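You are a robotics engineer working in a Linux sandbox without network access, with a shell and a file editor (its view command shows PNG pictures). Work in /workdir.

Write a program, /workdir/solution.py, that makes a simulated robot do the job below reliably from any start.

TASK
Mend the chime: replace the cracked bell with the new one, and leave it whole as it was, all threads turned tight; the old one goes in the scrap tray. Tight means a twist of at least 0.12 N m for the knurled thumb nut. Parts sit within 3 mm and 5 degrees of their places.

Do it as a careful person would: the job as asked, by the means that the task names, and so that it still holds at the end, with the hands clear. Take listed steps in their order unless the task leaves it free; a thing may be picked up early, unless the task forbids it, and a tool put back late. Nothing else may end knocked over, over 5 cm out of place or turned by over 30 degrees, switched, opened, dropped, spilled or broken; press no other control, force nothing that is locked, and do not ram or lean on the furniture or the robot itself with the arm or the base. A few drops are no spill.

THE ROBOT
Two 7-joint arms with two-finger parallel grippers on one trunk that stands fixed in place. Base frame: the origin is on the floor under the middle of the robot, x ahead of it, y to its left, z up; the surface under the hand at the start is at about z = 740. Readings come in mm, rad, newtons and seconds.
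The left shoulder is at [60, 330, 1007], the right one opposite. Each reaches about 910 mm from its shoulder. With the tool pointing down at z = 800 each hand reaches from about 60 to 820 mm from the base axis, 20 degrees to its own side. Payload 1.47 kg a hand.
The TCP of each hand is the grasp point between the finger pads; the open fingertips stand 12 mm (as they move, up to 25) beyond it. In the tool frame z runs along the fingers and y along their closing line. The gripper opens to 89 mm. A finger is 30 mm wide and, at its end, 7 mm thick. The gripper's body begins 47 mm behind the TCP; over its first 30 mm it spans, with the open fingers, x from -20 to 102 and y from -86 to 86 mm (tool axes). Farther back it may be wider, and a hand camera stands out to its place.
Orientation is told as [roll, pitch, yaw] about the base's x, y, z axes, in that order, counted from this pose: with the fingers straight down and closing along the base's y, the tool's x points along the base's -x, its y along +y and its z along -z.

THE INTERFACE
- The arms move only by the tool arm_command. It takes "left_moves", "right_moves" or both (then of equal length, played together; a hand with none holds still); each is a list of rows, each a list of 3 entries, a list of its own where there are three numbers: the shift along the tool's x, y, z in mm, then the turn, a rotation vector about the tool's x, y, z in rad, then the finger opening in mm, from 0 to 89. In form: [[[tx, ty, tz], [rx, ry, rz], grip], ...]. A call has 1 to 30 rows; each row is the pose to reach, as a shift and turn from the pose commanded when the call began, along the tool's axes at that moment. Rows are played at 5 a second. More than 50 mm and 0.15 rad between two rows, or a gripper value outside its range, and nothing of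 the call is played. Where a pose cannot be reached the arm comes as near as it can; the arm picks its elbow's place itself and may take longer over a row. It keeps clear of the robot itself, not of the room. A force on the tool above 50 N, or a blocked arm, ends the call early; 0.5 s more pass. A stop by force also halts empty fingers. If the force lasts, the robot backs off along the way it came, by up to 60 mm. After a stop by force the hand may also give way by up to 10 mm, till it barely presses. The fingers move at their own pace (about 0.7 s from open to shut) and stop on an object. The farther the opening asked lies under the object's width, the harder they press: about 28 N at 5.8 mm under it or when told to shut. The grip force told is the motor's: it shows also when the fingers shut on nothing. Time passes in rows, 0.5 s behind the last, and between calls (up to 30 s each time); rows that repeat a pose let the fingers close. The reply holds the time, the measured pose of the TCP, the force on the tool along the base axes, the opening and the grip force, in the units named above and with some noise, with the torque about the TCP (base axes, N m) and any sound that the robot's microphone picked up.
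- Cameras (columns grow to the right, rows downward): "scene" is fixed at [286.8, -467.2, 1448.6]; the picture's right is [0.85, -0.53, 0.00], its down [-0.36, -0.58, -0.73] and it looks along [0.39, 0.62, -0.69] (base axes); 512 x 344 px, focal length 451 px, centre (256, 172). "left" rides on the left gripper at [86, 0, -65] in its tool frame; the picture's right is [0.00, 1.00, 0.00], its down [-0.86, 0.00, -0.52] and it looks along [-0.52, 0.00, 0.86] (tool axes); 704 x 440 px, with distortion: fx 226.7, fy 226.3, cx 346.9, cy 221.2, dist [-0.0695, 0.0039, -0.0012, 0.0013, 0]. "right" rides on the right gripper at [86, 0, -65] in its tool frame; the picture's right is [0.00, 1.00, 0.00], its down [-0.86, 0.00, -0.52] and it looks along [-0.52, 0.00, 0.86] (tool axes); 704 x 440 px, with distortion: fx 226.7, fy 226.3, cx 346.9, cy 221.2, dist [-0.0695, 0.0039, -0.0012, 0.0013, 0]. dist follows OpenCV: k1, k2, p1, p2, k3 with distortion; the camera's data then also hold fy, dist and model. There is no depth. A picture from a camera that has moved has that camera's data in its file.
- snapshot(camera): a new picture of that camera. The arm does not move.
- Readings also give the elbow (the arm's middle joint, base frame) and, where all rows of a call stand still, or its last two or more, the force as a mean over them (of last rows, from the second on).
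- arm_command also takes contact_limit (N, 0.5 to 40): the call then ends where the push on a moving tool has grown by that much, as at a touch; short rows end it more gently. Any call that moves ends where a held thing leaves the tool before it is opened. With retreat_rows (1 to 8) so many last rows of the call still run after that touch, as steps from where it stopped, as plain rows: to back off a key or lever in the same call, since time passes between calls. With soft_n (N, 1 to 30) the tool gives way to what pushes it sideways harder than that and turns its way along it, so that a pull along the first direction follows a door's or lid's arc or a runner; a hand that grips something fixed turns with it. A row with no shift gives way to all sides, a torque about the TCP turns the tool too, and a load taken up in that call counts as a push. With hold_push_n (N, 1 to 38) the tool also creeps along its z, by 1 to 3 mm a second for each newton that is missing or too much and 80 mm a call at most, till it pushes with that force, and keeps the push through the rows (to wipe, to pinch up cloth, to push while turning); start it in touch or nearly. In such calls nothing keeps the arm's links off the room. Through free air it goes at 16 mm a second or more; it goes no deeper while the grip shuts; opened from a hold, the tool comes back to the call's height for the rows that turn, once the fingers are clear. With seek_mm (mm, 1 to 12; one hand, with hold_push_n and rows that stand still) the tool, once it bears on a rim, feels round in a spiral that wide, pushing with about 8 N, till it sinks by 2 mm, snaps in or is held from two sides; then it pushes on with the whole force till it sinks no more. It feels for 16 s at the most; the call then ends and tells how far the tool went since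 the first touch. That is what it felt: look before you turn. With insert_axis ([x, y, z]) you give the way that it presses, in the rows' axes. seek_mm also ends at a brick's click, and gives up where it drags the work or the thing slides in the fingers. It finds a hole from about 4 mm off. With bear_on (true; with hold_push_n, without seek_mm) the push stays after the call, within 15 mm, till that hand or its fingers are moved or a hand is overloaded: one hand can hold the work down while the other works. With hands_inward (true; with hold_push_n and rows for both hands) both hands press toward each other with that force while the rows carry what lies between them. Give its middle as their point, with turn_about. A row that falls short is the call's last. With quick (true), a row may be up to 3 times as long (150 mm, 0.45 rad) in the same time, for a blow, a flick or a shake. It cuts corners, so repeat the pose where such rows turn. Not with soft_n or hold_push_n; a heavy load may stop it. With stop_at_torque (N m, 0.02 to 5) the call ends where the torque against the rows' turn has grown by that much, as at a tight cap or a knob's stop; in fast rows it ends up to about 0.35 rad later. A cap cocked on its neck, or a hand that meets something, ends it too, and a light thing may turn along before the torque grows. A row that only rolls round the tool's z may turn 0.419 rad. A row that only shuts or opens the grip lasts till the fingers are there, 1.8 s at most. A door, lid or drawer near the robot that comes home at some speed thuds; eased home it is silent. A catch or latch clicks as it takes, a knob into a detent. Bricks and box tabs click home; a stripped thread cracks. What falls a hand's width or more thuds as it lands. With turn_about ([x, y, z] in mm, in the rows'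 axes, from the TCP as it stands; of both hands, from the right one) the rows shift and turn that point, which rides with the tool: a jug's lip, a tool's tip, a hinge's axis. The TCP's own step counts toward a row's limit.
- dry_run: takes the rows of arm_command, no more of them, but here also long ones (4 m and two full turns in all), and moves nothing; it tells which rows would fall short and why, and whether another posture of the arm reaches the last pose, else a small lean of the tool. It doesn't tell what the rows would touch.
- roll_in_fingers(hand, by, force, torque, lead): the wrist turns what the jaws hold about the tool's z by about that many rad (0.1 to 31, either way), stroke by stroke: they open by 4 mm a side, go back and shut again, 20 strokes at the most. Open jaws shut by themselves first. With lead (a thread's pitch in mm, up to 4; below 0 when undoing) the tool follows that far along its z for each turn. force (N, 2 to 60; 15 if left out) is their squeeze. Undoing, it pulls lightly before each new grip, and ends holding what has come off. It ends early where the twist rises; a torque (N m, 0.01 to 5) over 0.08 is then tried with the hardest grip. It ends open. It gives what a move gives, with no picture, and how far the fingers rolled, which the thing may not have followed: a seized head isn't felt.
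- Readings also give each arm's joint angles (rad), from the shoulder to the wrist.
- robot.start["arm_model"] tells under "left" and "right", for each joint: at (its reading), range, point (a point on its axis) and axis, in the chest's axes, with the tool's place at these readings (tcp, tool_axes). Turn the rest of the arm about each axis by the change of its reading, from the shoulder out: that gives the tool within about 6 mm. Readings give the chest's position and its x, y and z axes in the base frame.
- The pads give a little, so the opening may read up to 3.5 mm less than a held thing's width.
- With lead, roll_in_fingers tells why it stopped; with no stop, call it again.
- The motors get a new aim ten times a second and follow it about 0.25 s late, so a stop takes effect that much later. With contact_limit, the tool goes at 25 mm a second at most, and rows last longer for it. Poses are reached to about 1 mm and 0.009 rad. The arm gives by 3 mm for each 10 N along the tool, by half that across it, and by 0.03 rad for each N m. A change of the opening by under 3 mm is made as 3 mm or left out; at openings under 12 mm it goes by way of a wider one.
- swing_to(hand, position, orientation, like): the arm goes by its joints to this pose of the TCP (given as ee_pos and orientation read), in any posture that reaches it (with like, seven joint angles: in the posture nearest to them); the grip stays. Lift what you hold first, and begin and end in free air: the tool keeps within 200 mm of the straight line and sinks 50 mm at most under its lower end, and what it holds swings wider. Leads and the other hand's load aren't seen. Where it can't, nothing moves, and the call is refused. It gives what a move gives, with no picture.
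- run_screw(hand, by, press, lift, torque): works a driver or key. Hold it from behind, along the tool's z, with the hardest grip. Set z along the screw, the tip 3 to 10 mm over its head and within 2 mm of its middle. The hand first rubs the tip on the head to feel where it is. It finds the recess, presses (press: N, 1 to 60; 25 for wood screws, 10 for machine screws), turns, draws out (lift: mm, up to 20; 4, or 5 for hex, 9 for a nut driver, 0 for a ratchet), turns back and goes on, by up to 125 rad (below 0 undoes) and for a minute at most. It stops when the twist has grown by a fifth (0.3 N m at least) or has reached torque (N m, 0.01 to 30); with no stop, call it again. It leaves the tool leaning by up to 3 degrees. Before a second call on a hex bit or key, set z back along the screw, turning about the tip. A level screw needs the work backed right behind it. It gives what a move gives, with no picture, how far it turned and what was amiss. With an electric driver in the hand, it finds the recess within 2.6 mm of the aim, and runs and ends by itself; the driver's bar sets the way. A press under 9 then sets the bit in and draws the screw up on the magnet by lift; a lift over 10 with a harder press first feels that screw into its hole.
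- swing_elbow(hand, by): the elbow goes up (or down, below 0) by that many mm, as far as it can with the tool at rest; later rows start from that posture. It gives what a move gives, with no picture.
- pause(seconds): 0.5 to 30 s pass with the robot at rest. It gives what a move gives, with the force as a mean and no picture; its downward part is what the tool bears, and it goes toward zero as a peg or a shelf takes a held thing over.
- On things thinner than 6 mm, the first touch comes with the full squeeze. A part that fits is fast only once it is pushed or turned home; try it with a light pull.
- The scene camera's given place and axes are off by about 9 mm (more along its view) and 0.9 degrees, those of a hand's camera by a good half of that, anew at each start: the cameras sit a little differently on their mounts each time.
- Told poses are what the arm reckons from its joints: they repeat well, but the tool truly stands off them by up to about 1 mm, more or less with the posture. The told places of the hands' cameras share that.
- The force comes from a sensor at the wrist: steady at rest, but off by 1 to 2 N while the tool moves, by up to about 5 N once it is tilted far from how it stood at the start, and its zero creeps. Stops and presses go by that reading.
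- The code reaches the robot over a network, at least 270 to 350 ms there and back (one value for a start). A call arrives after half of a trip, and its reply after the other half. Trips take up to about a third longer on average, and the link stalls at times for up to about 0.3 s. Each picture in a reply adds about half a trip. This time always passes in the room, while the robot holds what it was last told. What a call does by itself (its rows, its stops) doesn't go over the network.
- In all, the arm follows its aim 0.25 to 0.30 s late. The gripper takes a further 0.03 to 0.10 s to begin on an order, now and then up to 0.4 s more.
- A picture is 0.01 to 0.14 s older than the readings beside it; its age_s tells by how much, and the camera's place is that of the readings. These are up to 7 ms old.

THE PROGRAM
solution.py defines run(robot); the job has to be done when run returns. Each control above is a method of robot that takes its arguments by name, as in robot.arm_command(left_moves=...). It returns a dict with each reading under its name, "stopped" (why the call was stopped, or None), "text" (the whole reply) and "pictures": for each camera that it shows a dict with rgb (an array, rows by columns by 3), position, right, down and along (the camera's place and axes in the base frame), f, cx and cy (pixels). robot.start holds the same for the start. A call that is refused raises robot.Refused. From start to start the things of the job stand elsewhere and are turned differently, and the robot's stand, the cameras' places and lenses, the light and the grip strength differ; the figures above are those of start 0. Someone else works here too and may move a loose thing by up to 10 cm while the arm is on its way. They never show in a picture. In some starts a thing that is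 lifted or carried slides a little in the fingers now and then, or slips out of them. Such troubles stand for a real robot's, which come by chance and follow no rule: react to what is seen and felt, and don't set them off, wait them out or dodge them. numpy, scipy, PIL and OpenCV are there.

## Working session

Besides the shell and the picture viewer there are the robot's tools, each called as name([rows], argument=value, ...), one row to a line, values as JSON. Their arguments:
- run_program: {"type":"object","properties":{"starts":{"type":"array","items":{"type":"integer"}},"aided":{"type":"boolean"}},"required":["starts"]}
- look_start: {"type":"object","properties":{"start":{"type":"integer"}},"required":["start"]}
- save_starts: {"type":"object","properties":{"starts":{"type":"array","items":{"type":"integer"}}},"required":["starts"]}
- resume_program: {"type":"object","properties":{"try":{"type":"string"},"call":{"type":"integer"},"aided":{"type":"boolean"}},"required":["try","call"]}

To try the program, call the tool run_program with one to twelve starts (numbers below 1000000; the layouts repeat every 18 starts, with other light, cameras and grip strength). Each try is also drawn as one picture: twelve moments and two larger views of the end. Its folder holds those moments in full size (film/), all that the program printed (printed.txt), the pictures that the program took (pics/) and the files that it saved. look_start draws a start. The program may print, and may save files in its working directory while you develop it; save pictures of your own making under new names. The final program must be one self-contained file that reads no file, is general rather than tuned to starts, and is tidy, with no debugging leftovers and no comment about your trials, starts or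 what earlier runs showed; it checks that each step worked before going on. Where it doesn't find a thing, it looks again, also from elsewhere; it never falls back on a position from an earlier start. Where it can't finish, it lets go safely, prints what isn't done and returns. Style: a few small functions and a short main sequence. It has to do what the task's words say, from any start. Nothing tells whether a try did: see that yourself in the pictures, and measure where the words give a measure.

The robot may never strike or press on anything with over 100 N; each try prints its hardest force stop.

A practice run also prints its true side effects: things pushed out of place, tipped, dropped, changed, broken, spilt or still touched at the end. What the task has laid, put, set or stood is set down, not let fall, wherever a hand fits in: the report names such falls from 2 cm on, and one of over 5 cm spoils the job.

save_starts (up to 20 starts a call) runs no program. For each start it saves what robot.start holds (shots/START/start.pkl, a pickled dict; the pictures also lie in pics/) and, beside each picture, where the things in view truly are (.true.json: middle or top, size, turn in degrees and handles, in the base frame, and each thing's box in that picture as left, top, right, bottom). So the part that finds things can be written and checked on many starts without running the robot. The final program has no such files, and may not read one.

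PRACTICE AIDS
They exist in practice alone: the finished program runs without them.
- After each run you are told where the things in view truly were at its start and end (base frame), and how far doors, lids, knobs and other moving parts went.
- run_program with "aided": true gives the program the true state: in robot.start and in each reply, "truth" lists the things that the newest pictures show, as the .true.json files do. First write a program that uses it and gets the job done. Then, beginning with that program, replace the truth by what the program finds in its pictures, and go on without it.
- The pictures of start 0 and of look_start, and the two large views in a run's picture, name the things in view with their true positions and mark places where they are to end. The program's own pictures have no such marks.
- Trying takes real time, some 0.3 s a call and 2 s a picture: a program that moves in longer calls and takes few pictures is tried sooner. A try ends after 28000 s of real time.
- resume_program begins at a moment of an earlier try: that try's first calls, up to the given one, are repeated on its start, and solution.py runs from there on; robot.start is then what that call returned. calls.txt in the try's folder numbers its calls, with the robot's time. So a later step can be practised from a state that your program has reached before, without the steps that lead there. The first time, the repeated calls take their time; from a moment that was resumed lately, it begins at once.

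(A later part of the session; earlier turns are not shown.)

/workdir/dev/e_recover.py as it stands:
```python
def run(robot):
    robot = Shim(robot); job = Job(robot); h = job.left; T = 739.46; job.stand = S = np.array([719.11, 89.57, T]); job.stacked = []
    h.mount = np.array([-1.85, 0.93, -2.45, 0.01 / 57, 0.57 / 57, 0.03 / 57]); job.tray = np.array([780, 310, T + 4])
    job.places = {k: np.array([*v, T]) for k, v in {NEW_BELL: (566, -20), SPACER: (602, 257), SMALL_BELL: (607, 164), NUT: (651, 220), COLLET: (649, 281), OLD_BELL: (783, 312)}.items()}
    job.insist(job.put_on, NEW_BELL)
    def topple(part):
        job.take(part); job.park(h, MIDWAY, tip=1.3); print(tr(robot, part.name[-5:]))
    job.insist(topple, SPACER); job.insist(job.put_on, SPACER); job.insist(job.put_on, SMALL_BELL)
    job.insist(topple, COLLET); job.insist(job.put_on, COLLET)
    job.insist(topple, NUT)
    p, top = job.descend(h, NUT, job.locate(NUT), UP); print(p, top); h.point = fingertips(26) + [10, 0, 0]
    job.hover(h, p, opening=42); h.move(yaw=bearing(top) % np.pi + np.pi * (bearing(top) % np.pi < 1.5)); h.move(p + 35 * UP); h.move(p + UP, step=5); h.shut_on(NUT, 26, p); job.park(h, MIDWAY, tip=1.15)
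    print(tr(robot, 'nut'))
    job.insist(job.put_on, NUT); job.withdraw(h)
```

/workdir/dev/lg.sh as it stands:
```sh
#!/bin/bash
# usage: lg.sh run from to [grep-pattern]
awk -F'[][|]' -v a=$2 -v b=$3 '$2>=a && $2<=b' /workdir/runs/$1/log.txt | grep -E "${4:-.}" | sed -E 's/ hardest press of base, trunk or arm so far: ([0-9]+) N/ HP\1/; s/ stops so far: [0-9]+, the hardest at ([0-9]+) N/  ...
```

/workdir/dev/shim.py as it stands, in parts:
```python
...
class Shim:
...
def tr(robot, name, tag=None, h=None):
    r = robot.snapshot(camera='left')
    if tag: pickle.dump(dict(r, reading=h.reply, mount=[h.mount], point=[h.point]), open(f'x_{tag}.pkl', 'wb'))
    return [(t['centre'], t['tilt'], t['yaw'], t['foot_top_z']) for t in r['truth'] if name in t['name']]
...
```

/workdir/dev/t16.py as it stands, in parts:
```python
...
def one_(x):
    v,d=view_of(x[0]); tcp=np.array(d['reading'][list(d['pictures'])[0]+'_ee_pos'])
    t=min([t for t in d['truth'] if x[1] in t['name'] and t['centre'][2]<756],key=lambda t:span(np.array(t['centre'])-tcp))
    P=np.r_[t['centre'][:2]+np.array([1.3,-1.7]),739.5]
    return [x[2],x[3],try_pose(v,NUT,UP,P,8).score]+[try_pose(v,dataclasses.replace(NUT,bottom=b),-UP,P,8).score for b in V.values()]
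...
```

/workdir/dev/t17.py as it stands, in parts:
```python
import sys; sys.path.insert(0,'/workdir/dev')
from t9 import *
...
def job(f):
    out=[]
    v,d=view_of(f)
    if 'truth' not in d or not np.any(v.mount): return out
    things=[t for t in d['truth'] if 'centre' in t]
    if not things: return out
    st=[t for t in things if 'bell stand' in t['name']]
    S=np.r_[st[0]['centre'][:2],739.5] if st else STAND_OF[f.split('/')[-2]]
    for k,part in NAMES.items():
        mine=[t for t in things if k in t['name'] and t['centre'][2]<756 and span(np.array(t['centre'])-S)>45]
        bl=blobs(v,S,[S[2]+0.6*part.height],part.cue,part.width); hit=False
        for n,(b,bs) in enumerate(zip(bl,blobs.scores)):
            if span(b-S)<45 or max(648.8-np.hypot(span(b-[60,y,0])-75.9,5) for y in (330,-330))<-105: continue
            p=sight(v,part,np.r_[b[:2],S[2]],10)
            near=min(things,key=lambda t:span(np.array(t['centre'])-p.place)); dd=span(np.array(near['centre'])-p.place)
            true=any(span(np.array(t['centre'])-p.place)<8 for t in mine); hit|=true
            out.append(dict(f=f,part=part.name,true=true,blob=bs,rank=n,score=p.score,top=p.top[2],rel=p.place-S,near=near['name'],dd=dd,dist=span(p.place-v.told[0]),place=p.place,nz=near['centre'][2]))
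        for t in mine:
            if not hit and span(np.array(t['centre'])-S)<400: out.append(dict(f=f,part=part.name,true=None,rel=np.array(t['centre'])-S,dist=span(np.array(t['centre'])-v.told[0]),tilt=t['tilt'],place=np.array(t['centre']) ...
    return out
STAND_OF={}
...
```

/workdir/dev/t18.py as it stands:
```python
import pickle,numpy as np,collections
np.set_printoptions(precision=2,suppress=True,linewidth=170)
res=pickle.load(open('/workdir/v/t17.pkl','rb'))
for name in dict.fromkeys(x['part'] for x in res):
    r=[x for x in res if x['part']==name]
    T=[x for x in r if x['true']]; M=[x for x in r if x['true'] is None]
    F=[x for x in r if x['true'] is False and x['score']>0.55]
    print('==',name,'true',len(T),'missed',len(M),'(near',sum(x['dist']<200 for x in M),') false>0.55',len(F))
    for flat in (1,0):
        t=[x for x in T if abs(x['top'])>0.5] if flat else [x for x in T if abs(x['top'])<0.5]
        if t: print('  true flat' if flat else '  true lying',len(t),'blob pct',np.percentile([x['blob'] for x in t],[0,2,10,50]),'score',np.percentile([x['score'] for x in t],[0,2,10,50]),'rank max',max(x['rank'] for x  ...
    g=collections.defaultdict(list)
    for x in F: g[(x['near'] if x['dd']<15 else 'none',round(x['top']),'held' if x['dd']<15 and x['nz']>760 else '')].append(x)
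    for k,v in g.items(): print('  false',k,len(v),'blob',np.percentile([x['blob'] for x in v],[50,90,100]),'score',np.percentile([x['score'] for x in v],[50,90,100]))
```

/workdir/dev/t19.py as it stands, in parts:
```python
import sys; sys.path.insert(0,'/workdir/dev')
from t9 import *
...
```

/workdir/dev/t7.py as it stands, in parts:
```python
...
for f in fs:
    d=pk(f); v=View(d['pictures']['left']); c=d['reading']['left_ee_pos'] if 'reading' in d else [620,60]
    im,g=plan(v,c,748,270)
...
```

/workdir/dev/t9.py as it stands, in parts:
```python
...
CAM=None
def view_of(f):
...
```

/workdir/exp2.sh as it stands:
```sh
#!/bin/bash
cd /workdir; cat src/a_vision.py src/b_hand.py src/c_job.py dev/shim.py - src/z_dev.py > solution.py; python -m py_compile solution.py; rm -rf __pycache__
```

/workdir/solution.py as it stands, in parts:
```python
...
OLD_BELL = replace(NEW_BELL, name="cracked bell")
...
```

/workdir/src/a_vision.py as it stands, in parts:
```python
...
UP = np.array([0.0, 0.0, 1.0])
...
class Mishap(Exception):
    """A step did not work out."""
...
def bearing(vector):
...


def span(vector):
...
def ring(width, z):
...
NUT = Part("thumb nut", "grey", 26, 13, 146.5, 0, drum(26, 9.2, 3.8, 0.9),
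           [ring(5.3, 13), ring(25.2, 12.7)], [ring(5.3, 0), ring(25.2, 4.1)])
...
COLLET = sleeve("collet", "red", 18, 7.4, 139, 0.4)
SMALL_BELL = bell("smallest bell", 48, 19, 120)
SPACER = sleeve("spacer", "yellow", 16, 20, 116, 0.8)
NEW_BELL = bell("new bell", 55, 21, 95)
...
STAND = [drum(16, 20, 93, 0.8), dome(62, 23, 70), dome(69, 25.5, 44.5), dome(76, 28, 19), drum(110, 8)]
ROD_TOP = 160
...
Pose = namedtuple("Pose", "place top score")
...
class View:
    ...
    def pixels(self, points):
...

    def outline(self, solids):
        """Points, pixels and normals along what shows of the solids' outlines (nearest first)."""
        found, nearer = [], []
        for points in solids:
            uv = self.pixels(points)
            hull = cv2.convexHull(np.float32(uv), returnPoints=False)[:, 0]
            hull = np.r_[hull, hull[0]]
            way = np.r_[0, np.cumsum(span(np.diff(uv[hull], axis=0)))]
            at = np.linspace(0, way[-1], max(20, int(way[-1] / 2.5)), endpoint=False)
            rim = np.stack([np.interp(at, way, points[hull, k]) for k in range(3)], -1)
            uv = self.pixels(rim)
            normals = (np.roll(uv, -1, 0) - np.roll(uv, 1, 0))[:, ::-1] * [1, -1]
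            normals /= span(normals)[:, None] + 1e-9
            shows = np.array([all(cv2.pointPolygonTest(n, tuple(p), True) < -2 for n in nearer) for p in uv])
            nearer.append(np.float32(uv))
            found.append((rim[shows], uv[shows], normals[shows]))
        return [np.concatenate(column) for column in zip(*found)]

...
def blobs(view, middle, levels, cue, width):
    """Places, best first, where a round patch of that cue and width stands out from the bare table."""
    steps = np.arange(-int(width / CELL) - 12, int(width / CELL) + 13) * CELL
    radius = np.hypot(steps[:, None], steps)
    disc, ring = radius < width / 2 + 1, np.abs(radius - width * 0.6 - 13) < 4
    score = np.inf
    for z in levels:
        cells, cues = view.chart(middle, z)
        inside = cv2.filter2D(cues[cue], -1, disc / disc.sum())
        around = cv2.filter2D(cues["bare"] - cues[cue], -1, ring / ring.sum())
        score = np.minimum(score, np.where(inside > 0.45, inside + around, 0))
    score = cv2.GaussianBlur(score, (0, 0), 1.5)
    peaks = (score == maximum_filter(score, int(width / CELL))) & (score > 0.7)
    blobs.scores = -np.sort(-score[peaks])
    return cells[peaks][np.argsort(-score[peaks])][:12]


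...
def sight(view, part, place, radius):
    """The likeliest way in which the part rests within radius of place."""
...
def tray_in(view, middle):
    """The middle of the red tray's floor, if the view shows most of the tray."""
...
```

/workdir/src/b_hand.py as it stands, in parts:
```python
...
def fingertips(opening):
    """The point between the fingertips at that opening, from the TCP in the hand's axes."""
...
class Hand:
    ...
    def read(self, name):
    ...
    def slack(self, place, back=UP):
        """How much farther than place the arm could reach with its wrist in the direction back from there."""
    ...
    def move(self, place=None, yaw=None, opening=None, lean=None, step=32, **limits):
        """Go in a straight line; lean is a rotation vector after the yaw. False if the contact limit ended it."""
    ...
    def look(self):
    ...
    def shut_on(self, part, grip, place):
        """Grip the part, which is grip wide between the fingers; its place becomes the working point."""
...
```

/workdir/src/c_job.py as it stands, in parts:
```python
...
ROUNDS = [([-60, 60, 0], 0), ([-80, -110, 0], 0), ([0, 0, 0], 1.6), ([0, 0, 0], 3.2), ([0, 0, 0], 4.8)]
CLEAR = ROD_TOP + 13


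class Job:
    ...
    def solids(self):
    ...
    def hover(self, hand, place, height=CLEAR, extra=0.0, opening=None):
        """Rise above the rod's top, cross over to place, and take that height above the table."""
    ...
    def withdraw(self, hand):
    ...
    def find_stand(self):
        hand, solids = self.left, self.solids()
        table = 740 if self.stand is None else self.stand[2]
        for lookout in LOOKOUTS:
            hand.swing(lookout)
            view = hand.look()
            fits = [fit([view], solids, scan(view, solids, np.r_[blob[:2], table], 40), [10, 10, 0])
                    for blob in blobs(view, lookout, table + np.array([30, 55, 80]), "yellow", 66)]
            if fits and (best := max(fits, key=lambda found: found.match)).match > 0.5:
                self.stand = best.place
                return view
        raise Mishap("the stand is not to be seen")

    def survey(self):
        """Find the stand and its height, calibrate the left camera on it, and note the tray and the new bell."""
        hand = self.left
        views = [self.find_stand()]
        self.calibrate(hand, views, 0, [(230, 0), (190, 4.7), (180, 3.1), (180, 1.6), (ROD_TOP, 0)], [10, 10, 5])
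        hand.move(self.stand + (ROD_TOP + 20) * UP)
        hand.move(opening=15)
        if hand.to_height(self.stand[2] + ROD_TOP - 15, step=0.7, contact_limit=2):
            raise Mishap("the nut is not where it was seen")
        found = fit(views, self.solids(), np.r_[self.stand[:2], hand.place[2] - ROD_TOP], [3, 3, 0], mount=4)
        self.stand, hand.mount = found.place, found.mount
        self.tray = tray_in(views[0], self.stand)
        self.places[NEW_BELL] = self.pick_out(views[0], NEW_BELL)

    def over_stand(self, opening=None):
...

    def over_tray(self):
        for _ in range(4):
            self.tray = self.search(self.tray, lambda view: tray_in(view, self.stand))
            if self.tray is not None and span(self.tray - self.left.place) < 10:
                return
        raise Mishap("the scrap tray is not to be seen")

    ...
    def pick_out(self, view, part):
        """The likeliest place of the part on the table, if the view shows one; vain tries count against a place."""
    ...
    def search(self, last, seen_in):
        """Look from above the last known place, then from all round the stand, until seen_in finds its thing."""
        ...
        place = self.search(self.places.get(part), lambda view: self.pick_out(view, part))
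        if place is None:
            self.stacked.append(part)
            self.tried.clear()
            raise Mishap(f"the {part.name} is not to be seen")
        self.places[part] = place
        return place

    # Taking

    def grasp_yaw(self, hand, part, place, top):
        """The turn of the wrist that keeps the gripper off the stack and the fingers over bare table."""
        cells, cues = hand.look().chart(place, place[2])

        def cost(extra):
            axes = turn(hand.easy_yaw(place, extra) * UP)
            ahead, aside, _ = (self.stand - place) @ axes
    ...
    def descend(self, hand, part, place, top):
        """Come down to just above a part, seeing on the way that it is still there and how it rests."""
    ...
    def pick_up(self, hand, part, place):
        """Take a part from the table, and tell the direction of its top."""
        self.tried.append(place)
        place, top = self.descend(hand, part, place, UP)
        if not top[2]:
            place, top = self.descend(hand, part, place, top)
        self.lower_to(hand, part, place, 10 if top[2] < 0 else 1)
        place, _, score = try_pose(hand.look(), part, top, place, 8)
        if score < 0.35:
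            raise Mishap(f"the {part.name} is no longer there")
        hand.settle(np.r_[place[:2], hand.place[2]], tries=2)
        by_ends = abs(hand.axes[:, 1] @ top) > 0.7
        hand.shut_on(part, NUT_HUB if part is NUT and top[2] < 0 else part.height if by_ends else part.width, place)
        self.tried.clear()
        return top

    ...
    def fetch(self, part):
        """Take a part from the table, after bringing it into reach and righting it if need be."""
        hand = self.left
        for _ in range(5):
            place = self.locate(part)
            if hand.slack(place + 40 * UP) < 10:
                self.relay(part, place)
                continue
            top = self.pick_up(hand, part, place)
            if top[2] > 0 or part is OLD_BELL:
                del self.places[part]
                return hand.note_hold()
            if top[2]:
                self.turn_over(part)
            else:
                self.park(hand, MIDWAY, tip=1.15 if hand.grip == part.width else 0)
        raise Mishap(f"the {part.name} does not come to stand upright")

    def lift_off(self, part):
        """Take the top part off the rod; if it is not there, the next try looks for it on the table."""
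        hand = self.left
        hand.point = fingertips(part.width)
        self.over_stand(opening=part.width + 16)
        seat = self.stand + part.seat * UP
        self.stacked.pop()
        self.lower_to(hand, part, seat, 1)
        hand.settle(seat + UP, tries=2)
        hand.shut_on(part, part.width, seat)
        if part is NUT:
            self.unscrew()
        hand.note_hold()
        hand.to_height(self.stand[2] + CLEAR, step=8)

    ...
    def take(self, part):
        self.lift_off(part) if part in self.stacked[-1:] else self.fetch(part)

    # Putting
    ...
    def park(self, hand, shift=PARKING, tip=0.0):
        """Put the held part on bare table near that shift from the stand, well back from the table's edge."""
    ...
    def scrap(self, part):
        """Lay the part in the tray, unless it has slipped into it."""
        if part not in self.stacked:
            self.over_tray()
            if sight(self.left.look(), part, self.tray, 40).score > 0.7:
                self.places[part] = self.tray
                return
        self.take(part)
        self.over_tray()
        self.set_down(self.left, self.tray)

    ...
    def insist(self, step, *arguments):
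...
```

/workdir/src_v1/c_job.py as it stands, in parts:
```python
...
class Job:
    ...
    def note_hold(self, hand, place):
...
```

View /workdir/v/a.png

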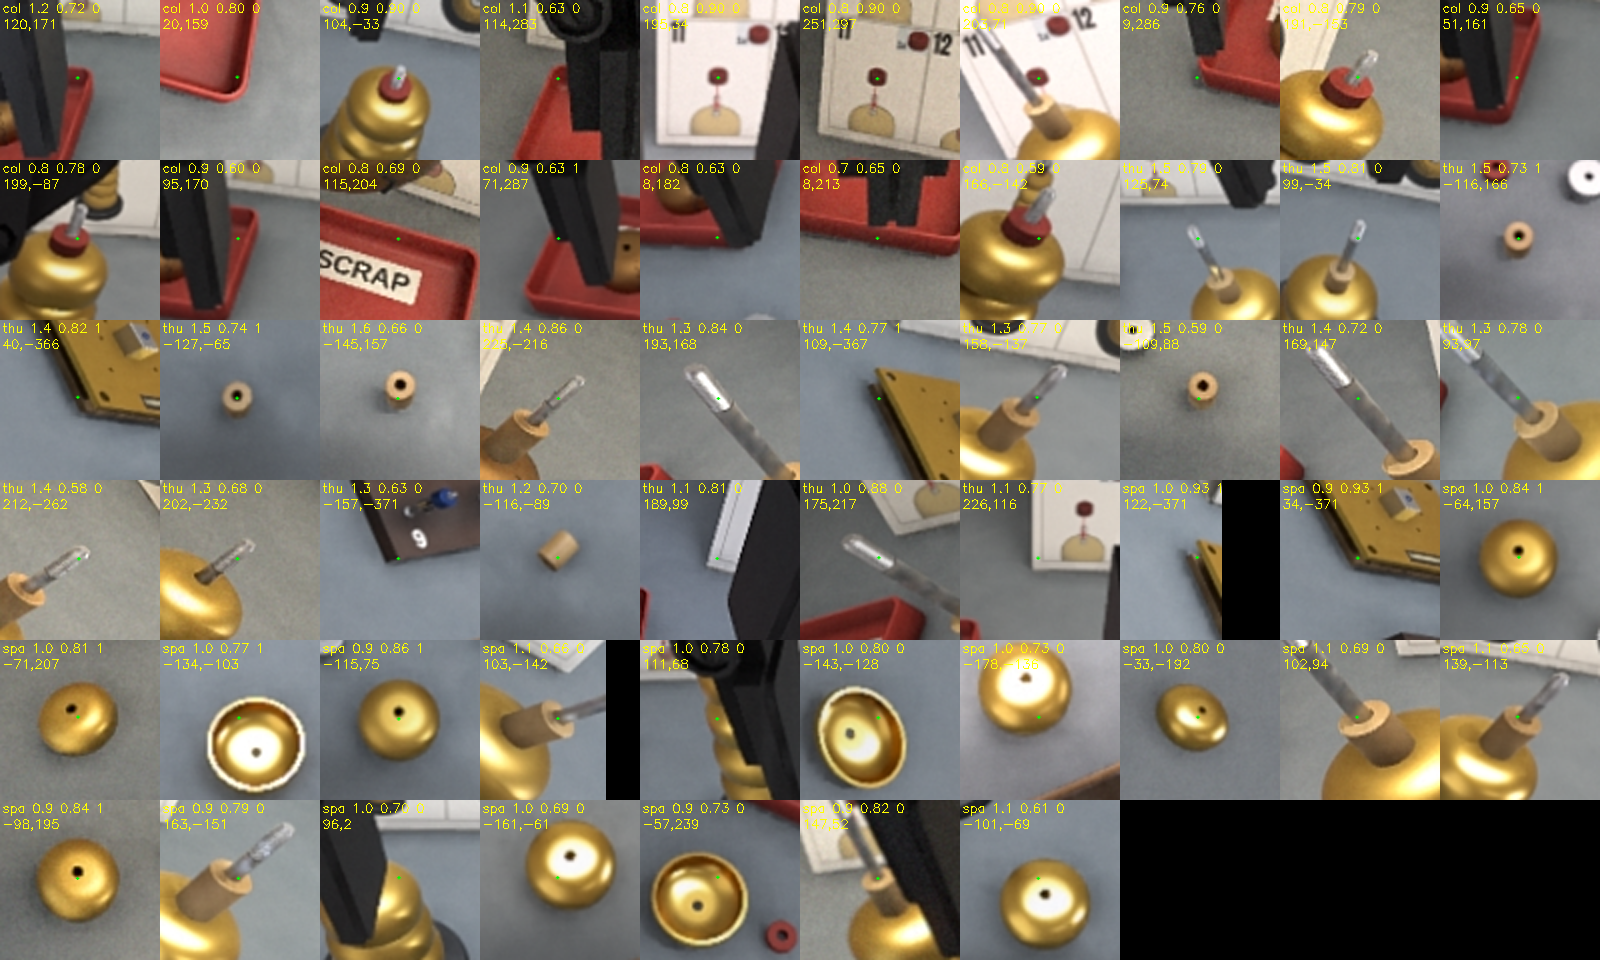

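```bash
cd /workdir; python - <<'EOF'
s=open('src/a_vision.py').read()
s=s.replace('''    """Places, best first, where a round patch of that cue and width stands out from the bare table."""''','''    """Places where a round patch of that cue and width stands out from the bare table, with scores up to 2."""''')
s=s.replace("""        inside = cv2.filter2D(cues[cue], -1, disc / disc.sum())
        around = cv2.filter2D(cues["bare"] - cues[cue], -1, ring / ring.sum())
""","""        inside = cv2.filter2D(cues[cue], -1, disc / disc.sum(), borderType=cv2.BORDER_CONSTANT)
        around = cv2.filter2D(cues["bare"] - cues[cue], -1, rim / rim.sum(), borderType=cv2.BORDER_CONSTANT)
""")
s=s.replace("disc, ring = radius <","disc, rim = radius <")
s=s.replace("""(score > 0.7)
    blobs.scores = -np.sort(-score[peaks])
    return cells[peaks][np.argsort(-score[peaks])][:12]
""","""(score > 0.7)
    return sorted(zip(cells[peaks], score[peaks]), key=lambda blob: -blob[1])[:8]
""")
s=s.replace('''    def outline(self, solids):''','''    def hides(self, points, place):
        """Whether the body around those points covers the place in the picture."""
        return cv2.pointPolygonTest(cv2.convexHull(np.float32(self.pixels(points))), self.pixels(place), True) > -6

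    def outline(self, solids):''')
open('src/a_vision.py','w').write(s)

s=open('src/c_job.py').read()
s=s.replace("for blob in blobs(view, lookout,","for blob, _ in blobs(view, lookout,")
a=s.index("    def over_tray(self):"); b=s.index("    # Taking")
s=s[:a]+'''    def search(self, last):
        """Views from above the last known place of a thing, then from all round the stand."""
        hand = self.left
        stations = [(self.stand + shift, 260, extra) for shift, extra in ROUNDS]
        if last is not None and hand.slack(last + CLEAR * UP) > -60:
            stations.insert(0, (last, CLEAR, 0))
        for place, height, extra in stations:
            self.hover(hand, place, height, extra)
            yield hand.look()

    def over_tray(self):
        for _ in range(4):
            trays = (tray_in(view, self.stand) for view in self.search(self.tray))
            self.tray = next((tray for tray in trays if tray is not None), None)
            if self.tray is not None and span(self.tray - self.left.place) < 10:
                return
        raise Mishap("the scrap tray is not to be seen")

    def is_free(self, place, part):
        """Whether the part could lie there: within reach, and not where something else is known to be."""
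        others = [(other, at) for other, at in self.places.items() if other is not part]
        return (max(self.left.slack(place), self.right.slack(place)) > -105
                and all(span(place - at) > (other.width + part.width) / 2 - 8 for other, at in others))

    def candidates(self, view, part):
        """The poses in which the view shows something like the part on the table."""
        stack = self.stand + np.concatenate([ring(6, ROD_TOP), *self.solids()])
        for blob, score in blobs(view, self.stand, [self.stand[2] + 0.6 * part.height], part.cue, part.width):
            if score > 0.9 and self.is_free(blob, part) and not view.hides(stack, blob):
                pose = sight(view, part, np.r_[blob[:2], self.stand[2]], 10)
                yield pose._replace(score=pose.score + score / 2)

    def locate(self, part):
        """The place of a part on the table; if it does not show well, the next try feels for it on the rod."""
        def worth(pose):
            return pose.score - 0.25 * sum(span(pose.place - tried) < 15 for tried in self.tried)

        best = on_rod = Pose(self.stand, UP, SURE - 0.15)
        for view in self.search(self.places.get(part)):
            best = max([best, *self.candidates(view, part)], key=worth)
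            if worth(best) > SURE:
                break
        self.tried.append(best.place)
        if best is on_rod:
            self.stacked.append(part)
            raise Mishap(f"the {part.name} is not to be seen")
        self.places[part] = best.place
        return best.place

'''+s[b:]
s=s.replace("""        self.places[NEW_BELL] = self.pick_out(views[0], NEW_BELL)
""","""        for pose in self.candidates(views[0], NEW_BELL):
            if pose.score > SURE:
                self.places[NEW_BELL] = pose.place
""")
s=s.replace("CLEAR = ROD_TOP + 13\n","CLEAR = ROD_TOP + 13\nSURE = 1.6  # the score of a part that shows beyond doubt\n")
s=s.replace("""        self.tried.append(place)
        place, top = self.descend(hand, part, place, UP)""","""        place, top = self.descend(hand, part, place, UP)""")
s=s.replace("""        hand.shut_on(part, part.width, seat)
        if part is NUT:""","""        hand.shut_on(part, part.width, seat)
        self.tried.clear()
        if part is NUT:""")
open('src/c_job.py','w').write(s)

s=open('dev/t17.py').read()
s=s.replace("for n,(b,bs) in enumerate(zip(bl,blobs.scores)):","for n,(b,bs) in enumerate(bl):\n            if bs<0.9 or v.hides(S+np.concatenate([ring(6,ROD_TOP)]+STAND+[SMALL_BELL.body+120*UP,NUT.body+146*UP][:2*any('thumb' in t['name'] and t['centre'][2]>880 and span(np.array(t['centre'])-S)<5 for t in things)]),b): continue")
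s=s.replace("score=p.score,","score=p.score+bs/2,")
open('dev/t17.py','w').write(s)
EOF
sed -i 's/0\.55/1.2/g' dev/t18.py dev/t19.py
export OMP_NUM_THREADS=1 OPENBLAS_NUM_THREADS=1; time python dev/t17.py '01[3-6]*' '02[3-8]*'; python dev/t18.py; python dev/t19.py 0.7; ls runs/016_start52 | grep -v pkl
```

```text
175
== new bell true 58 missed 17 (near 0 ) false>1.2 41
  true flat 58 blob pct [1.22 1.56 1.72 1.85] score [1.72 1.85 1.86 2.02] rank max 1
  false ('smallest bell', 1, '') 41 blob [1.77 1.79 1.84] score [1.38 1.47 1.5 ]
== smallest bell true 95 missed 9 (near 8 ) false>1.2 55
  true flat 95 blob pct [1.16 1.23 1.46 1.9 ] score [1.28 1.39 1.7  2.05] rank max 1
  false ('new bell', 1, '') 34 blob [1.89 1.94 1.94] score [1.7  1.97 2.02]
  false ('new bell', -1, '') 21 blob [1.7  1.81 1.92] score [1.6  1.67 1.7 ]
== collet true 112 missed 12 (near 4 ) false>1.2 23
  true flat 110 blob pct [1.28 1.38 1.68 1.83] score [1.33 1.85 1.97 2.11] rank max 0
  true lying 2 blob pct [1.5  1.5  1.51 1.58] score [1.75 1.75 1.76 1.79] rank max 0
  false ('none', 0, '') 23 blob [1.02 1.15 1.21] score [1.23 1.3  1.32]
== thumb nut true 142 missed 11 (near 10 ) false>1.2 45
  true flat 139 blob pct [1.12 1.17 1.61 1.86] score [1.28 1.5  1.82 2.11] rank max 3
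  true lying 3 blob pct [1.08 1.08 1.09 1.12] score [0.93 0.93 0.93 0.94] rank max 0
  false ('none', 0, '') 27 blob [1.09 1.16 1.18] score [1.27 1.33 1.36]
  false ('boxwood spacer', 0, '') 12 blob [1.51 1.56 1.58] score [1.36 1.4  1.45]
  false ('boxwood spacer', -1, '') 4 blob [1.47 1.55 1.58] score [1.33 1.39 1.41]
  false ('boxwood spacer', 1, '') 2 blob [1.54 1.55 1.55] score [1.5 1.5 1.5]
== spacer true 63 missed 12 (near 9 ) false>1.2 69
  true flat 56 blob pct [1.16 1.26 1.46 1.66] score [1.56 1.7  1.79 1.93] rank max 0
  true lying 7 blob pct [0.96 1.04 1.38 1.73] score [0.85 0.93 1.27 1.62] rank max 2
  false ('smallest bell', 1, '') 42 blob [0.99 1.01 1.05] score [1.25 1.3  1.33]
  false ('smallest bell', 0, '') 8 blob [0.98 1.01 1.02] score [1.22 1.27 1.28]
  false ('new bell', 0, '') 2 blob [0.97 0.98 0.98] score [1.24 1.27 1.28]
  false ('none', 0, '') 13 blob [0.98 1.03 1.04] score [1.24 1.28 1.29]
  false ('none', 1, '') 4 blob [1.05 1.05 1.06] score [1.23 1.28 1.3 ]
collet 23
thumb nut 45
spacer 69
calls.txt
film
film.png
log.txt
pics
printed.txt
solution.py
real	1m8.546s
user	2m5.626s
sys	0m9.473s
```

View /workdir/v/a.png

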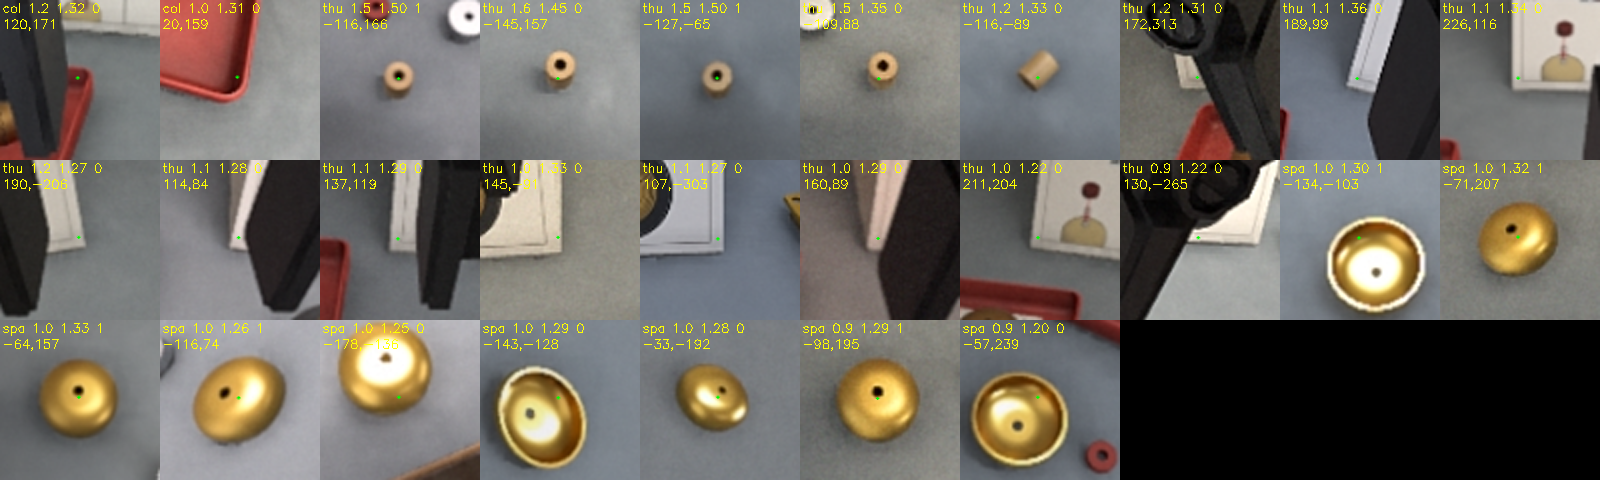

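```bash
cd /workdir; python - <<'EOF'
s=open('src/c_job.py').read()
s=s.replace("""                del self.places[part]
                return hand.note_hold()""","""                return hand.note_hold()""")
s=s.replace("""        self.lift_off(part) if part in self.stacked[-1:] else self.fetch(part)
""","""        if part in self.stacked:
            self.lift_off(part)
        else:
            self.fetch(part)
        self.places.pop(part, None)
""")
open('src/c_job.py','w').write(s)
EOF
cat > dev/t21.py <<'EOF'
import sys; sys.path.insert(0,'/workdir/dev')
from t17 import *
def job(f):
    v,d=view_of(f); S=STAND_OF[f.split('/')[-2]]; T=S+[60,220,4]
    tcp=np.array(d['reading']['left_ee_pos'])
    if 'left' not in d['pictures'] or not np.any(v.mount) or tcp[2]<900 or span(tcp-T)>175: return None
    full=any('cracked' in t['name'] and span(np.array(t['centre'])-T)<50 and t['centre'][2]<760 for t in d['truth'] if 'centre' in t)
    return full, sight(v,OLD_BELL,T+[7,-9,0],40).score, span(tcp-T), f
fs=[f for f in sorted(glob.glob('/workdir/runs/01[3-6]*/s[0-9]*.pkl')) if any(k in f for k in ('search','park'))]
r=[x for x in Pool(2).map(job,fs) if x]
for full in (0,1): print(full,np.percentile([x[1] for x in r if x[0]==full],[0,10,30,50,90,98,100]),sum(x[0]==full for x in r))
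EOF
export OMP_NUM_THREADS=1 OPENBLAS_NUM_THREADS=1; python dev/t21.py
```

```text
0 [0.   0.   0.   0.   0.   0.59 0.64] 54
1 [0.   0.   0.81 0.97 1.11 1.15 1.16] 21
```

```bash
cd /workdir; sed -i 's/self.tray, 40).score > 0.7/self.tray, 40).score > 0.8/' src/c_job.py; ./exp2.sh < dev/e_recover.py
```

```text
(no output)
```

resume_program(try="016_start52", call=232, aided=true)

```text
start 52: the program crashed; ended at 1398 s after 434 calls; force stops 0; side effects: none; picture: runs/029_start52/film.png
truly, at the start (base frame, mm): largest bell middle [720.0, 90.0, 773.0], turned -90.0 degrees; second largest bell middle [720.0, 90.0, 797.0], turned -90.0 degrees; middle bell middle [720.0, 90.0, 821.0], turned -90.0 degrees; new bell middle [621.0, -126.0, 751.0], turned 3.0 degrees; smallest bell middle [720.0, 90.0, 869.0], turned -90.0 degrees; red fibre collet middle [720.0, 90.0, 883.0], turned -90.0 degrees; knurled thumb nut middle [720.0, 90.0, 893.0], turned -90.0 degrees; cracked bell middle [720.0, 90.0, 845.0], turned -90.0 degrees; scrap top [780.0, 310.0, 744.0], turned -90.0 degrees
truly, at the end (base frame, mm): largest bell middle [720.0, 90.0, 773.0], turned -90.0 degrees; second largest bell middle [720.0, 90.0, 797.0], turned -90.0 degrees; middle bell middle [720.0, 90.0, 821.0], turned -90.0 degrees; new bell middle [720.0, 90.0, 845.0], turned -39.0 degrees; smallest bell middle [720.0, 90.0, 869.0], turned -93.0 degrees; red fibre collet middle [720.0, 90.0, 883.0], turned 93.0 degrees; knurled thumb nut middle [611.0, 14.0, 746.0], turned 83.0 degrees; cracked bell middle [783.0, 312.0, 755.0], turned -71.0 degrees; scrap top [780.0, 310.0, 744.0], turned -90.0 degrees; bell stand middle [720.0, 90.0, 820.0],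 turned -90.0 degrees; warning wheel middle [593.0, -368.0, 777.0], turned -90.0 degrees; great wheel middle [655.0, -403.0, 777.0], turned -90.0 degrees; fly arbor middle [593.0, -298.0, 777.0], turned -90.0 degrees; front plate with pillars middle [720.0, -560.0, 782.0], turned -90.0 degrees; pin wheel middle [655.0, -333.0, 777.0], turned -90.0 degrees; strike train block middle [625.0, -355.0, 748.0], turned -90.0 degrees
[([720.0, 90.0, 843.0], 0, -90.0, [833.0, 853.0]), ([585.0, 32.0, 747.0], 90, 49.0, [737.0, 758.0])]
[([594.0, 25.0, 748.0], 90, 30.0, [737.0, 760.0])]
[([593.0, 15.0, 753.0], 90, 62.0, [739.0, 767.0])]
[592.44  15.15 739.46] [-0.9   0.44  0.  ]
[434|1398] mishap: stopped in row 5 (left hand): the held thing left the tool; the commanded pose is now the measured one
Traceback (most recent call last):
  File "solution.py", line 900, in run
    _run(_Proxy(robot))
    ~~~~^^^^^^^^^^^^^^^
  File "solution.py", line 852, in run
    job.hover(h, p, opening=42); h.move(yaw=bearing(top) % np.pi + np.pi * (bearing(top) % np.pi < 1.5)); h.move(p + 35 * UP); h.move(p + UP, step=5); h.shut_on(NUT, 26, p); job.park(h, MIDWAY, tip=1.15)
                                                                                                                                                                              ~~~~~~~~^^^^^^^^^^^^^^^^^^^^^
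  File "solution.py", line 730, in park
    self.set_down(hand, spot, tip)
    ~~~~~~~~~~~~~^^^^^^^^^^^^^^^^^
  File "solution.py", line 711, in set_down
    hand.move(place + (40 if tip else 20) * UP, lean=tip * level(hand.yaw + np.pi / 2))
    ~~~~~~~~~^^^^^^^^^^^^^^^^^^^^^^^^^^^^^^^^^^^^^^^^^^^^^^^^^^^^^^^^^^^^^^^^^^^^^^^^^^
  File "solution.py", line 362, in move
    raise Mishap(stopped or f"the {self.side} hand did not get to its place")
<run_path>.Mishap: stopped in row 5 (left hand): the held thing left the tool; the commanded pose is now the measured one
```

```bash
cd /workdir; cat > dev/e_nut.py <<'EOF'
def run(robot):
    robot = Shim(robot); job = Job(robot); h = job.left; T = 739.46; job.stand = S = np.array([719.11, 89.57, T]); job.stacked = []
    h.mount = np.array([-1.85, 0.93, -2.45, 0.01 / 57, 0.57 / 57, 0.03 / 57]); job.tray = np.array([780, 310, T + 4])
    job.places = {k: np.array([*v, T]) for k, v in {NEW_BELL: (566, -20), SPACER: (602, 257), SMALL_BELL: (607, 164), NUT: (651, 220), COLLET: (649, 281), OLD_BELL: (783, 312)}.items()}
    def flip():
        job.take(NUT); job.park(h, [-30, -130, 0], tip=1.3); print(tr(robot, 'nut'))
        p, top = job.descend(h, NUT, job.locate(NUT), UP); print(p, top); h.point = fingertips(26) + [10, 0, 0]
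        job.hover(h, p, opening=42); h.move(yaw=bearing(top) % np.pi + np.pi * (bearing(top) % np.pi < 1.5)); h.move(p + 35 * UP); h.move(p + UP, step=5); h.shut_on(NUT, 26, p); job.park(h, [-30, -130, 0], tip=1.15)
    for _ in range(3):
        job.insist(flip); t = tr(robot, 'nut'); print(t)
        if t[0][1] > 170: break
    job.insist(job.take_off, NUT); print(tr(robot, 'nut')); job.withdraw(h)
EOF
./exp2.sh < dev/e_nut.py; W=150 dev/lg.sh 029_start52 0 500 'sight.*locate' | tail -30
```

```text
[6|603] sight fetch>locate>candidates new bell [564.72 -20.22 739.46] [-0. -0. -1.] 1.08
[48|693] sight fetch>locate>candidates new bell [603.15 17.53 739.46] [0. 0. 1.] 1.14
[87|758] sight topple>take>fetch>locate>candidates spacer [600.55 256.52 739.46] [0. 0. 1.] 1.09
[123|824] sight fetch>locate>candidates spacer [582.95 31.28 739.46] [-0.86 0.51 0. ] 0.59
[126|828] sight fetch>locate>candidates spacer [584.33 31.54 739.46] [-0.73 0.69 0. ] 0.77
[168|916] sight fetch>locate>candidates spacer [590.37 24.62 739.46] [0. 0. 1.] 1.10
[205|975] sight fetch>locate>candidates smallest bell [605.51 164.03 739.46] [0. 0. 1.] 1.09
[241|1032] sight topple>take>fetch>locate>candidates collet [648.48 280.42 739.46] [0. 0. 1.] 1.19
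[241|1032] sight topple>take>fetch>locate>candidates collet [838.02 368.45 739.46] [-0.94 0.35 0. ] 0.47
[241|1032] sight topple>take>fetch>locate>candidates collet [729.23 255.19 739.46] [1. 0.09 0. ] 0.63
[277|1098] sight fetch>locate>candidates collet [592.38 24.73 739.46] [-0.6 0.8 0. ] 1.00
[277|1098] sight fetch>locate>candidates collet [838.73 382.92 739.46] [0.37 0.93 0. ] 0.35
[277|1098] sight fetch>locate>candidates collet [727.97 252.23 739.46] [0.38 0.92 0. ] 0.46
[322|1189] sight fetch>locate>candidates collet [596.08 21.4 739.46] [0. 0. 1.] 1.20
[322|1189] sight fetch>locate>candidates collet [838.25 383.83 739.46] [0.05 1. 0. ] 0.26
[322|1189] sight fetch>locate>candidates collet [728.76 255.22 739.46] [-0.95 0.3 0. ] 0.49
[361|1247] sight topple>take>fetch>locate>candidates thumb nut [649.66 219.61 739.46] [0. 0. 1.] 1.20
[395|1311] sight locate>candidates thumb nut [587.68 18.28 739.46] [0.87 0.49 0. ] 0.62
[398|1316] sight locate>candidates thumb nut [594.82 12.9 739.46] [-0.9 0.44 0. ] 0.70
[401|1320] sight locate>candidates thumb nut [592.83 14.66 739.46] [-0.86 0.52 0. ] 0.62
[401|1320] sight locate>candidates thumb nut [492.9 209.41 739.46] [1. -0.05 0. ] 0.44
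[404|1327] sight locate>candidates thumb nut [591.82 13.55 739.46] [-0.91 0.42 0. ] 0.63
[404|1327] sight locate>candidates thumb nut [375.74 199.33 739.46] [-0.03 1. 0. ] 0.45
[404|1327] sight locate>candidates thumb nut [496.72 -6.47 739.46] [1. -0.05 0. ] 0.52
[407|1333] sight locate>candidates thumb nut [591.61 12.24 739.46] [-0.41 0.91 0. ] 0.62
[407|1333] sight locate>candidates thumb nut [495.22 286.65 739.46] [-0.05 1. 0. ] 0.50
[407|1333] sight locate>candidates thumb nut [492.09 12.36 739.46] [0. 0. 1.] 0.70
[410|1339] sight locate>candidates thumb nut [591.51 14.38 739.46] [-0.87 0.49 0. ] 0.79
```

resume_program(try="016_start52", call=232, aided=true)

```text
start 52: the program crashed; ended at 1121 s after 279 calls; force stops 0; side effects: wn nut is still touched; picture: runs/030_start52/film.png
truly, at the start (base frame, mm): largest bell middle [720.0, 90.0, 773.0], turned -90.0 degrees; second largest bell middle [720.0, 90.0, 797.0], turned -90.0 degrees; middle bell middle [720.0, 90.0, 821.0], turned -90.0 degrees; new bell middle [621.0, -126.0, 751.0], turned 3.0 degrees; smallest bell middle [720.0, 90.0, 869.0], turned -90.0 degrees; red fibre collet middle [720.0, 90.0, 883.0], turned -90.0 degrees; knurled thumb nut middle [720.0, 90.0, 893.0], turned -90.0 degrees; cracked bell middle [720.0, 90.0, 845.0], turned -90.0 degrees; scrap top [780.0, 310.0, 744.0], turned -90.0 degrees
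truly, at the end (base frame, mm): largest bell middle [720.0, 90.0, 773.0], turned -90.0 degrees; second largest bell middle [720.0, 90.0, 797.0], turned -90.0 degrees; middle bell middle [720.0, 90.0, 821.0], turned -90.0 degrees; boxwood spacer middle [720.0, 90.0, 843.0], turned -90.0 degrees; new bell middle [566.0, -20.0, 751.0], turned -48.0 degrees; boxwood spacer middle [602.0, 257.0, 750.0], turned -78.0 degrees; smallest bell middle [607.0, 164.0, 749.0], turned -89.0 degrees; red fibre collet middle [649.0, 281.0, 744.0], turned -85.0 degrees; knurled thumb nut middle [666.0, -34.0, 916.0], turned -150.0 degrees; cracked bell middle [783.0, 312.0, 755.0], turned -71.0 degrees; scrap top [780.0, 310.0, 744.0], turned -90.0 degrees; bell stand middle [720.0, 90.0, 820.0], turned -90.0 degrees; fly arbor middle [593.0, -298.0, 777.0], turned -90.0 degrees; warning wheel middle [593.0, -368.0, 777.0], turned -90.0 degrees; great wheel middle [655.0, -403.0, 777.0], turned -90.0 degrees; pin wheel middle [655.0, -333.0, 777.0], turned -90.0 degrees
[35|658] mishap: the thumb nut is not where it was put
[117|804] mishap: stopped in row 8 (left hand): the held thing left the tool; the commanded pose is now the measured one
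[([649.0, -34.0, 753.0], 90, -119.0, [738.0, 768.0])]
[649.02 -33.74 739.46] [-0.89  0.46  0.  ]
[272|1114] mishap: the left hand did not get to its place
[273|1115] mishap: the left hand did not get to its place
[274|1116] mishap: the left hand did not get to its place
[275|1117] mishap: the left hand did not get to its place
[276|1118] mishap: the left hand did not get to its place
[277|1119] mishap: the left hand did not get to its place
[278|1120] mishap: the left hand did not get to its place
[279|1121] mishap: the left hand did not get to its place
Traceback (most recent call last):
  File "solution.py", line 896, in run
    _run(_Proxy(robot))
    ~~~~^^^^^^^^^^^^^^^
  File "solution.py", line 850, in run
    job.insist(flip); t = tr(robot, 'nut'); print(t)
    ~~~~~~~~~~^^^^^^
  File "solution.py", line 803, in insist
    self.let_go()
    ~~~~~~~~~~~^^
  File "solution.py", line 794, in let_go
    self.park(hand, shift)
    ~~~~~~~~~^^^^^^^^^^^^^
  File "solution.py", line 723, in park
    self.hover(hand, wish)
    ~~~~~~~~~~^^^^^^^^^^^^
  File "solution.py", line 468, in hover
    hand.to_height(self.stand[2] + CLEAR, step=25)
    ~~~~~~~~~~~~~~^^^^^^^^^^^^^^^^^^^^^^^^^^^^^^^^
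  File "solution.py", line 367, in to_height
    return self.move(np.r_[self.place[:2], z], **how)
           ~~~~~~~~~^^^^^^^^^^^^^^^^^^^^^^^^^^^^^^^^^
  File "solution.py", line 362, in move
    raise Mishap(stopped or f"the {self.side} hand did not get to its place")
<run_path>.Mishap: the left hand did not get to its place
```

```bash
cd /workdir; W=200 dev/lg.sh 030_start52 28 36 | grep -v fit; echo; W=200 dev/lg.sh 030_start52 255 275 | grep -v fit
```

```text
[28|640] pic 9 flip>park>look new bell[566, -20, 751]t180 boxwood s[602, 257, 750]t0 smallest [607, 164, 749]t0 red fibre[649, 281, 744]t0 cracked b[783, 312, 755]t0
[29|646] mv l flip>park>hover [660.9 -32. 937.9] [0.01 0.03 2.6 ] F [0. -0.1 -0.2] w 26.0 gf 25.0 el 187
[30|650] mv l flip>park>set_down [640.2 -20.5 786.2] [0.02 1.3 2.62] F [0.1 -0.4 -0.1] w 26.0 gf 25.1 el 212
[31|654] mv l flip>park>set_down [640.9 -20.4 770.9] [0.02 1.3 2.62] F [0.1 -0.3 0.1] w 26.0 gf 24.8 el 209 row15: touch
[32|656] mv l flip>park>set_down>release [640.8 -20.5 770.8] [-0.01 1.3 2.6 ] F [0.1 -0.2 0.6] w 38.0 gf 0.0 el 207
[33|657] mv l flip>park>set_down [640.8 -20.1 790.8] [-0.01 1.3 2.6 ] F [0. -0.1 0.4] w 38.0 gf 0.1 el 210
[35|658] pic 10 flip>park>set_down>look new bell[566, -20, 751]t180 boxwood s[602, 257, 750]t0 smallest [607, 164, 749]t0 red fibre[649, 281, 744]t0 knurled t[669, -8, 753]t90
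[35|658] sight flip>park>set_down thumb nut [671.39 -23.3 739.46] [0.67 0.74 0. ] 0.29
[35|658] MISHAP flip>park>set_down the thumb nut is not where it was put
[36|661] mv l flip>take>fetch>locate>search>hover [640. -21. 919.4] [-0.01 1.3 2.6 ] F [0.1 0. 0.1] w 38.0 gf 0.1 el 235

[255|1073] mv l flip>descend>lower_to [646.7 -32.5 854.4] [-0. -0.01 -0.1 ] F [0.2 -0.1 0.3] w 42.4 gf 0.0 el 227
[257|1075] pic 62 flip>descend>look new bell[566, -20, 751]t180 boxwood s[602, 257, 750]t0 smallest [607, 164, 749]t0 red fibre[649, 281, 744]t0 knurled t[649, -34, 753]t90 cracked b[783, 312, 755]t0
[257|1075] sight flip>descend thumb nut [647.98 -33.44 739.46] [-0.88 0.48 0. ] 0.56
[258|1079] mv l flip>descend>lower_to [647.7 -33.6 799.9] [-0. -0.01 -0.1 ] F [0.1 -0.2 0.5] w 42.4 gf 0.1 el 226
[260|1080] pic 63 flip>descend>look new bell[566, -20, 751]t180 boxwood s[602, 257, 750]t0 smallest [607, 164, 749]t0 red fibre[649, 281, 744]t0 knurled t[649, -34, 753]t90 cracked b[783, 312, 755]t0
[260|1080] sight flip>descend thumb nut [649.02 -33.74 739.46] [-0.89 0.46 0. ] 0.53
[261|1083] mv l flip>hover [647. -32.9 937.6] [-0.01 -0.02 -0.1 ] F [0. -0.1 0.3] w 42.4 gf 0.1 el 220
[262|1084] mv l flip>hover [638.6 -32.2 937.7] [-0. -0.01 -0.1 ] F [0.1 -0.1 0.1] w 42.4 gf 0.1 el 222
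[263|1090] mv l flip [657.3 -37.3 937.6] [0. 0. 2.66] F [0. -0.3 0.3] w 42.4 gf 0.0 el 180
[264|1092] mv l flip [657.2 -37.8 799.2] [0. 0. 2.66] F [0. -0.2 0.4] w 42.4 gf 0.1 el 191
[265|1094] mv l flip [657.7 -38.5 765.9] [0. 0. 2.66] F [-0.1 0.2 0. ] w 42.4 gf 0.1 el 189
[266|1096] mv l flip>shut_on [657.7 -38.4 765.7] [0. 0. 2.66] F [-0.1 0. 0.1] w 25.3 gf 25.0 el 189
[267|1098] mv l flip>park>hover [656.5 -37.7 939.3] [0. 0.01 2.66] F [0. -0.1 0.1] w 25.3 gf 25.3 el 180
[268|1105] mv l flip>park>hover [675.3 -37.4 937.2] [-0.06 -0.13 -0.08] F [-0.1 0. -0.2] w 24.9 gf 25.2 el 218
[270|1106] pic 64 flip>park>look new bell[566, -20, 751]t180 boxwood s[602, 257, 750]t0 smallest [607, 164, 749]t0 red fibre[649, 281, 744]t0 cracked b[783, 312, 755]t0
[271|1112] mv l flip>park>hover [667. -34.5 939.2] [0. 0.03 2.61] F [0. -0.2 -0.2] w 24.9 gf 24.5 el 182
[272|1114] mv l flip>park>set_down [668.9 -34.6 929.6] [0.01 0.1 2.61] F [-0.1 0. 0. ] w 24.9 gf 24.9 el 178 left hand out of reach, approached as far as the arm can: row 2 (row 2: joint 4 at its end 
[272|1114] MISHAP flip>park>set_down>move the left hand did not get to its place
[273|1115] mv l let_go>park>hover [669.5 -35.6 929.5] [0.01 0.1 2.61] F [0.1 -0.2 -0.2] w 24.9 gf 25.2 el 178 left hand out of reach, approached as far as the arm can: row 1 (row 1: joint 4 at its end
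[273|1115] MISHAP let_go>park>hover>to_height>move the left hand did not get to its place
[274|1116] mv l let_go>park>hover [670.4 -36.1 929.9] [0.01 0.1 2.61] F [-0.2 -0.1 -0.7] w 24.9 gf 25.0 el 178 left hand out of reach, approached as far as the arm can: row 1 (row 1: joint 4 at its en
[274|1116] MISHAP let_go>park>hover>to_height>move the left hand did not get to its place
[275|1117] mv l let_go>park>hover [671.2 -36.8 930.9] [0.01 0.1 2.61] F [-0.1 -0.1 -0.5] w 24.9 gf 24.9 el 178 left hand out of reach, approached as far as the arm can: row 1 (row 1: joint 4 at its en
[275|1117] MISHAP let_go>park>hover>to_height>move the left hand did not get to its place
```

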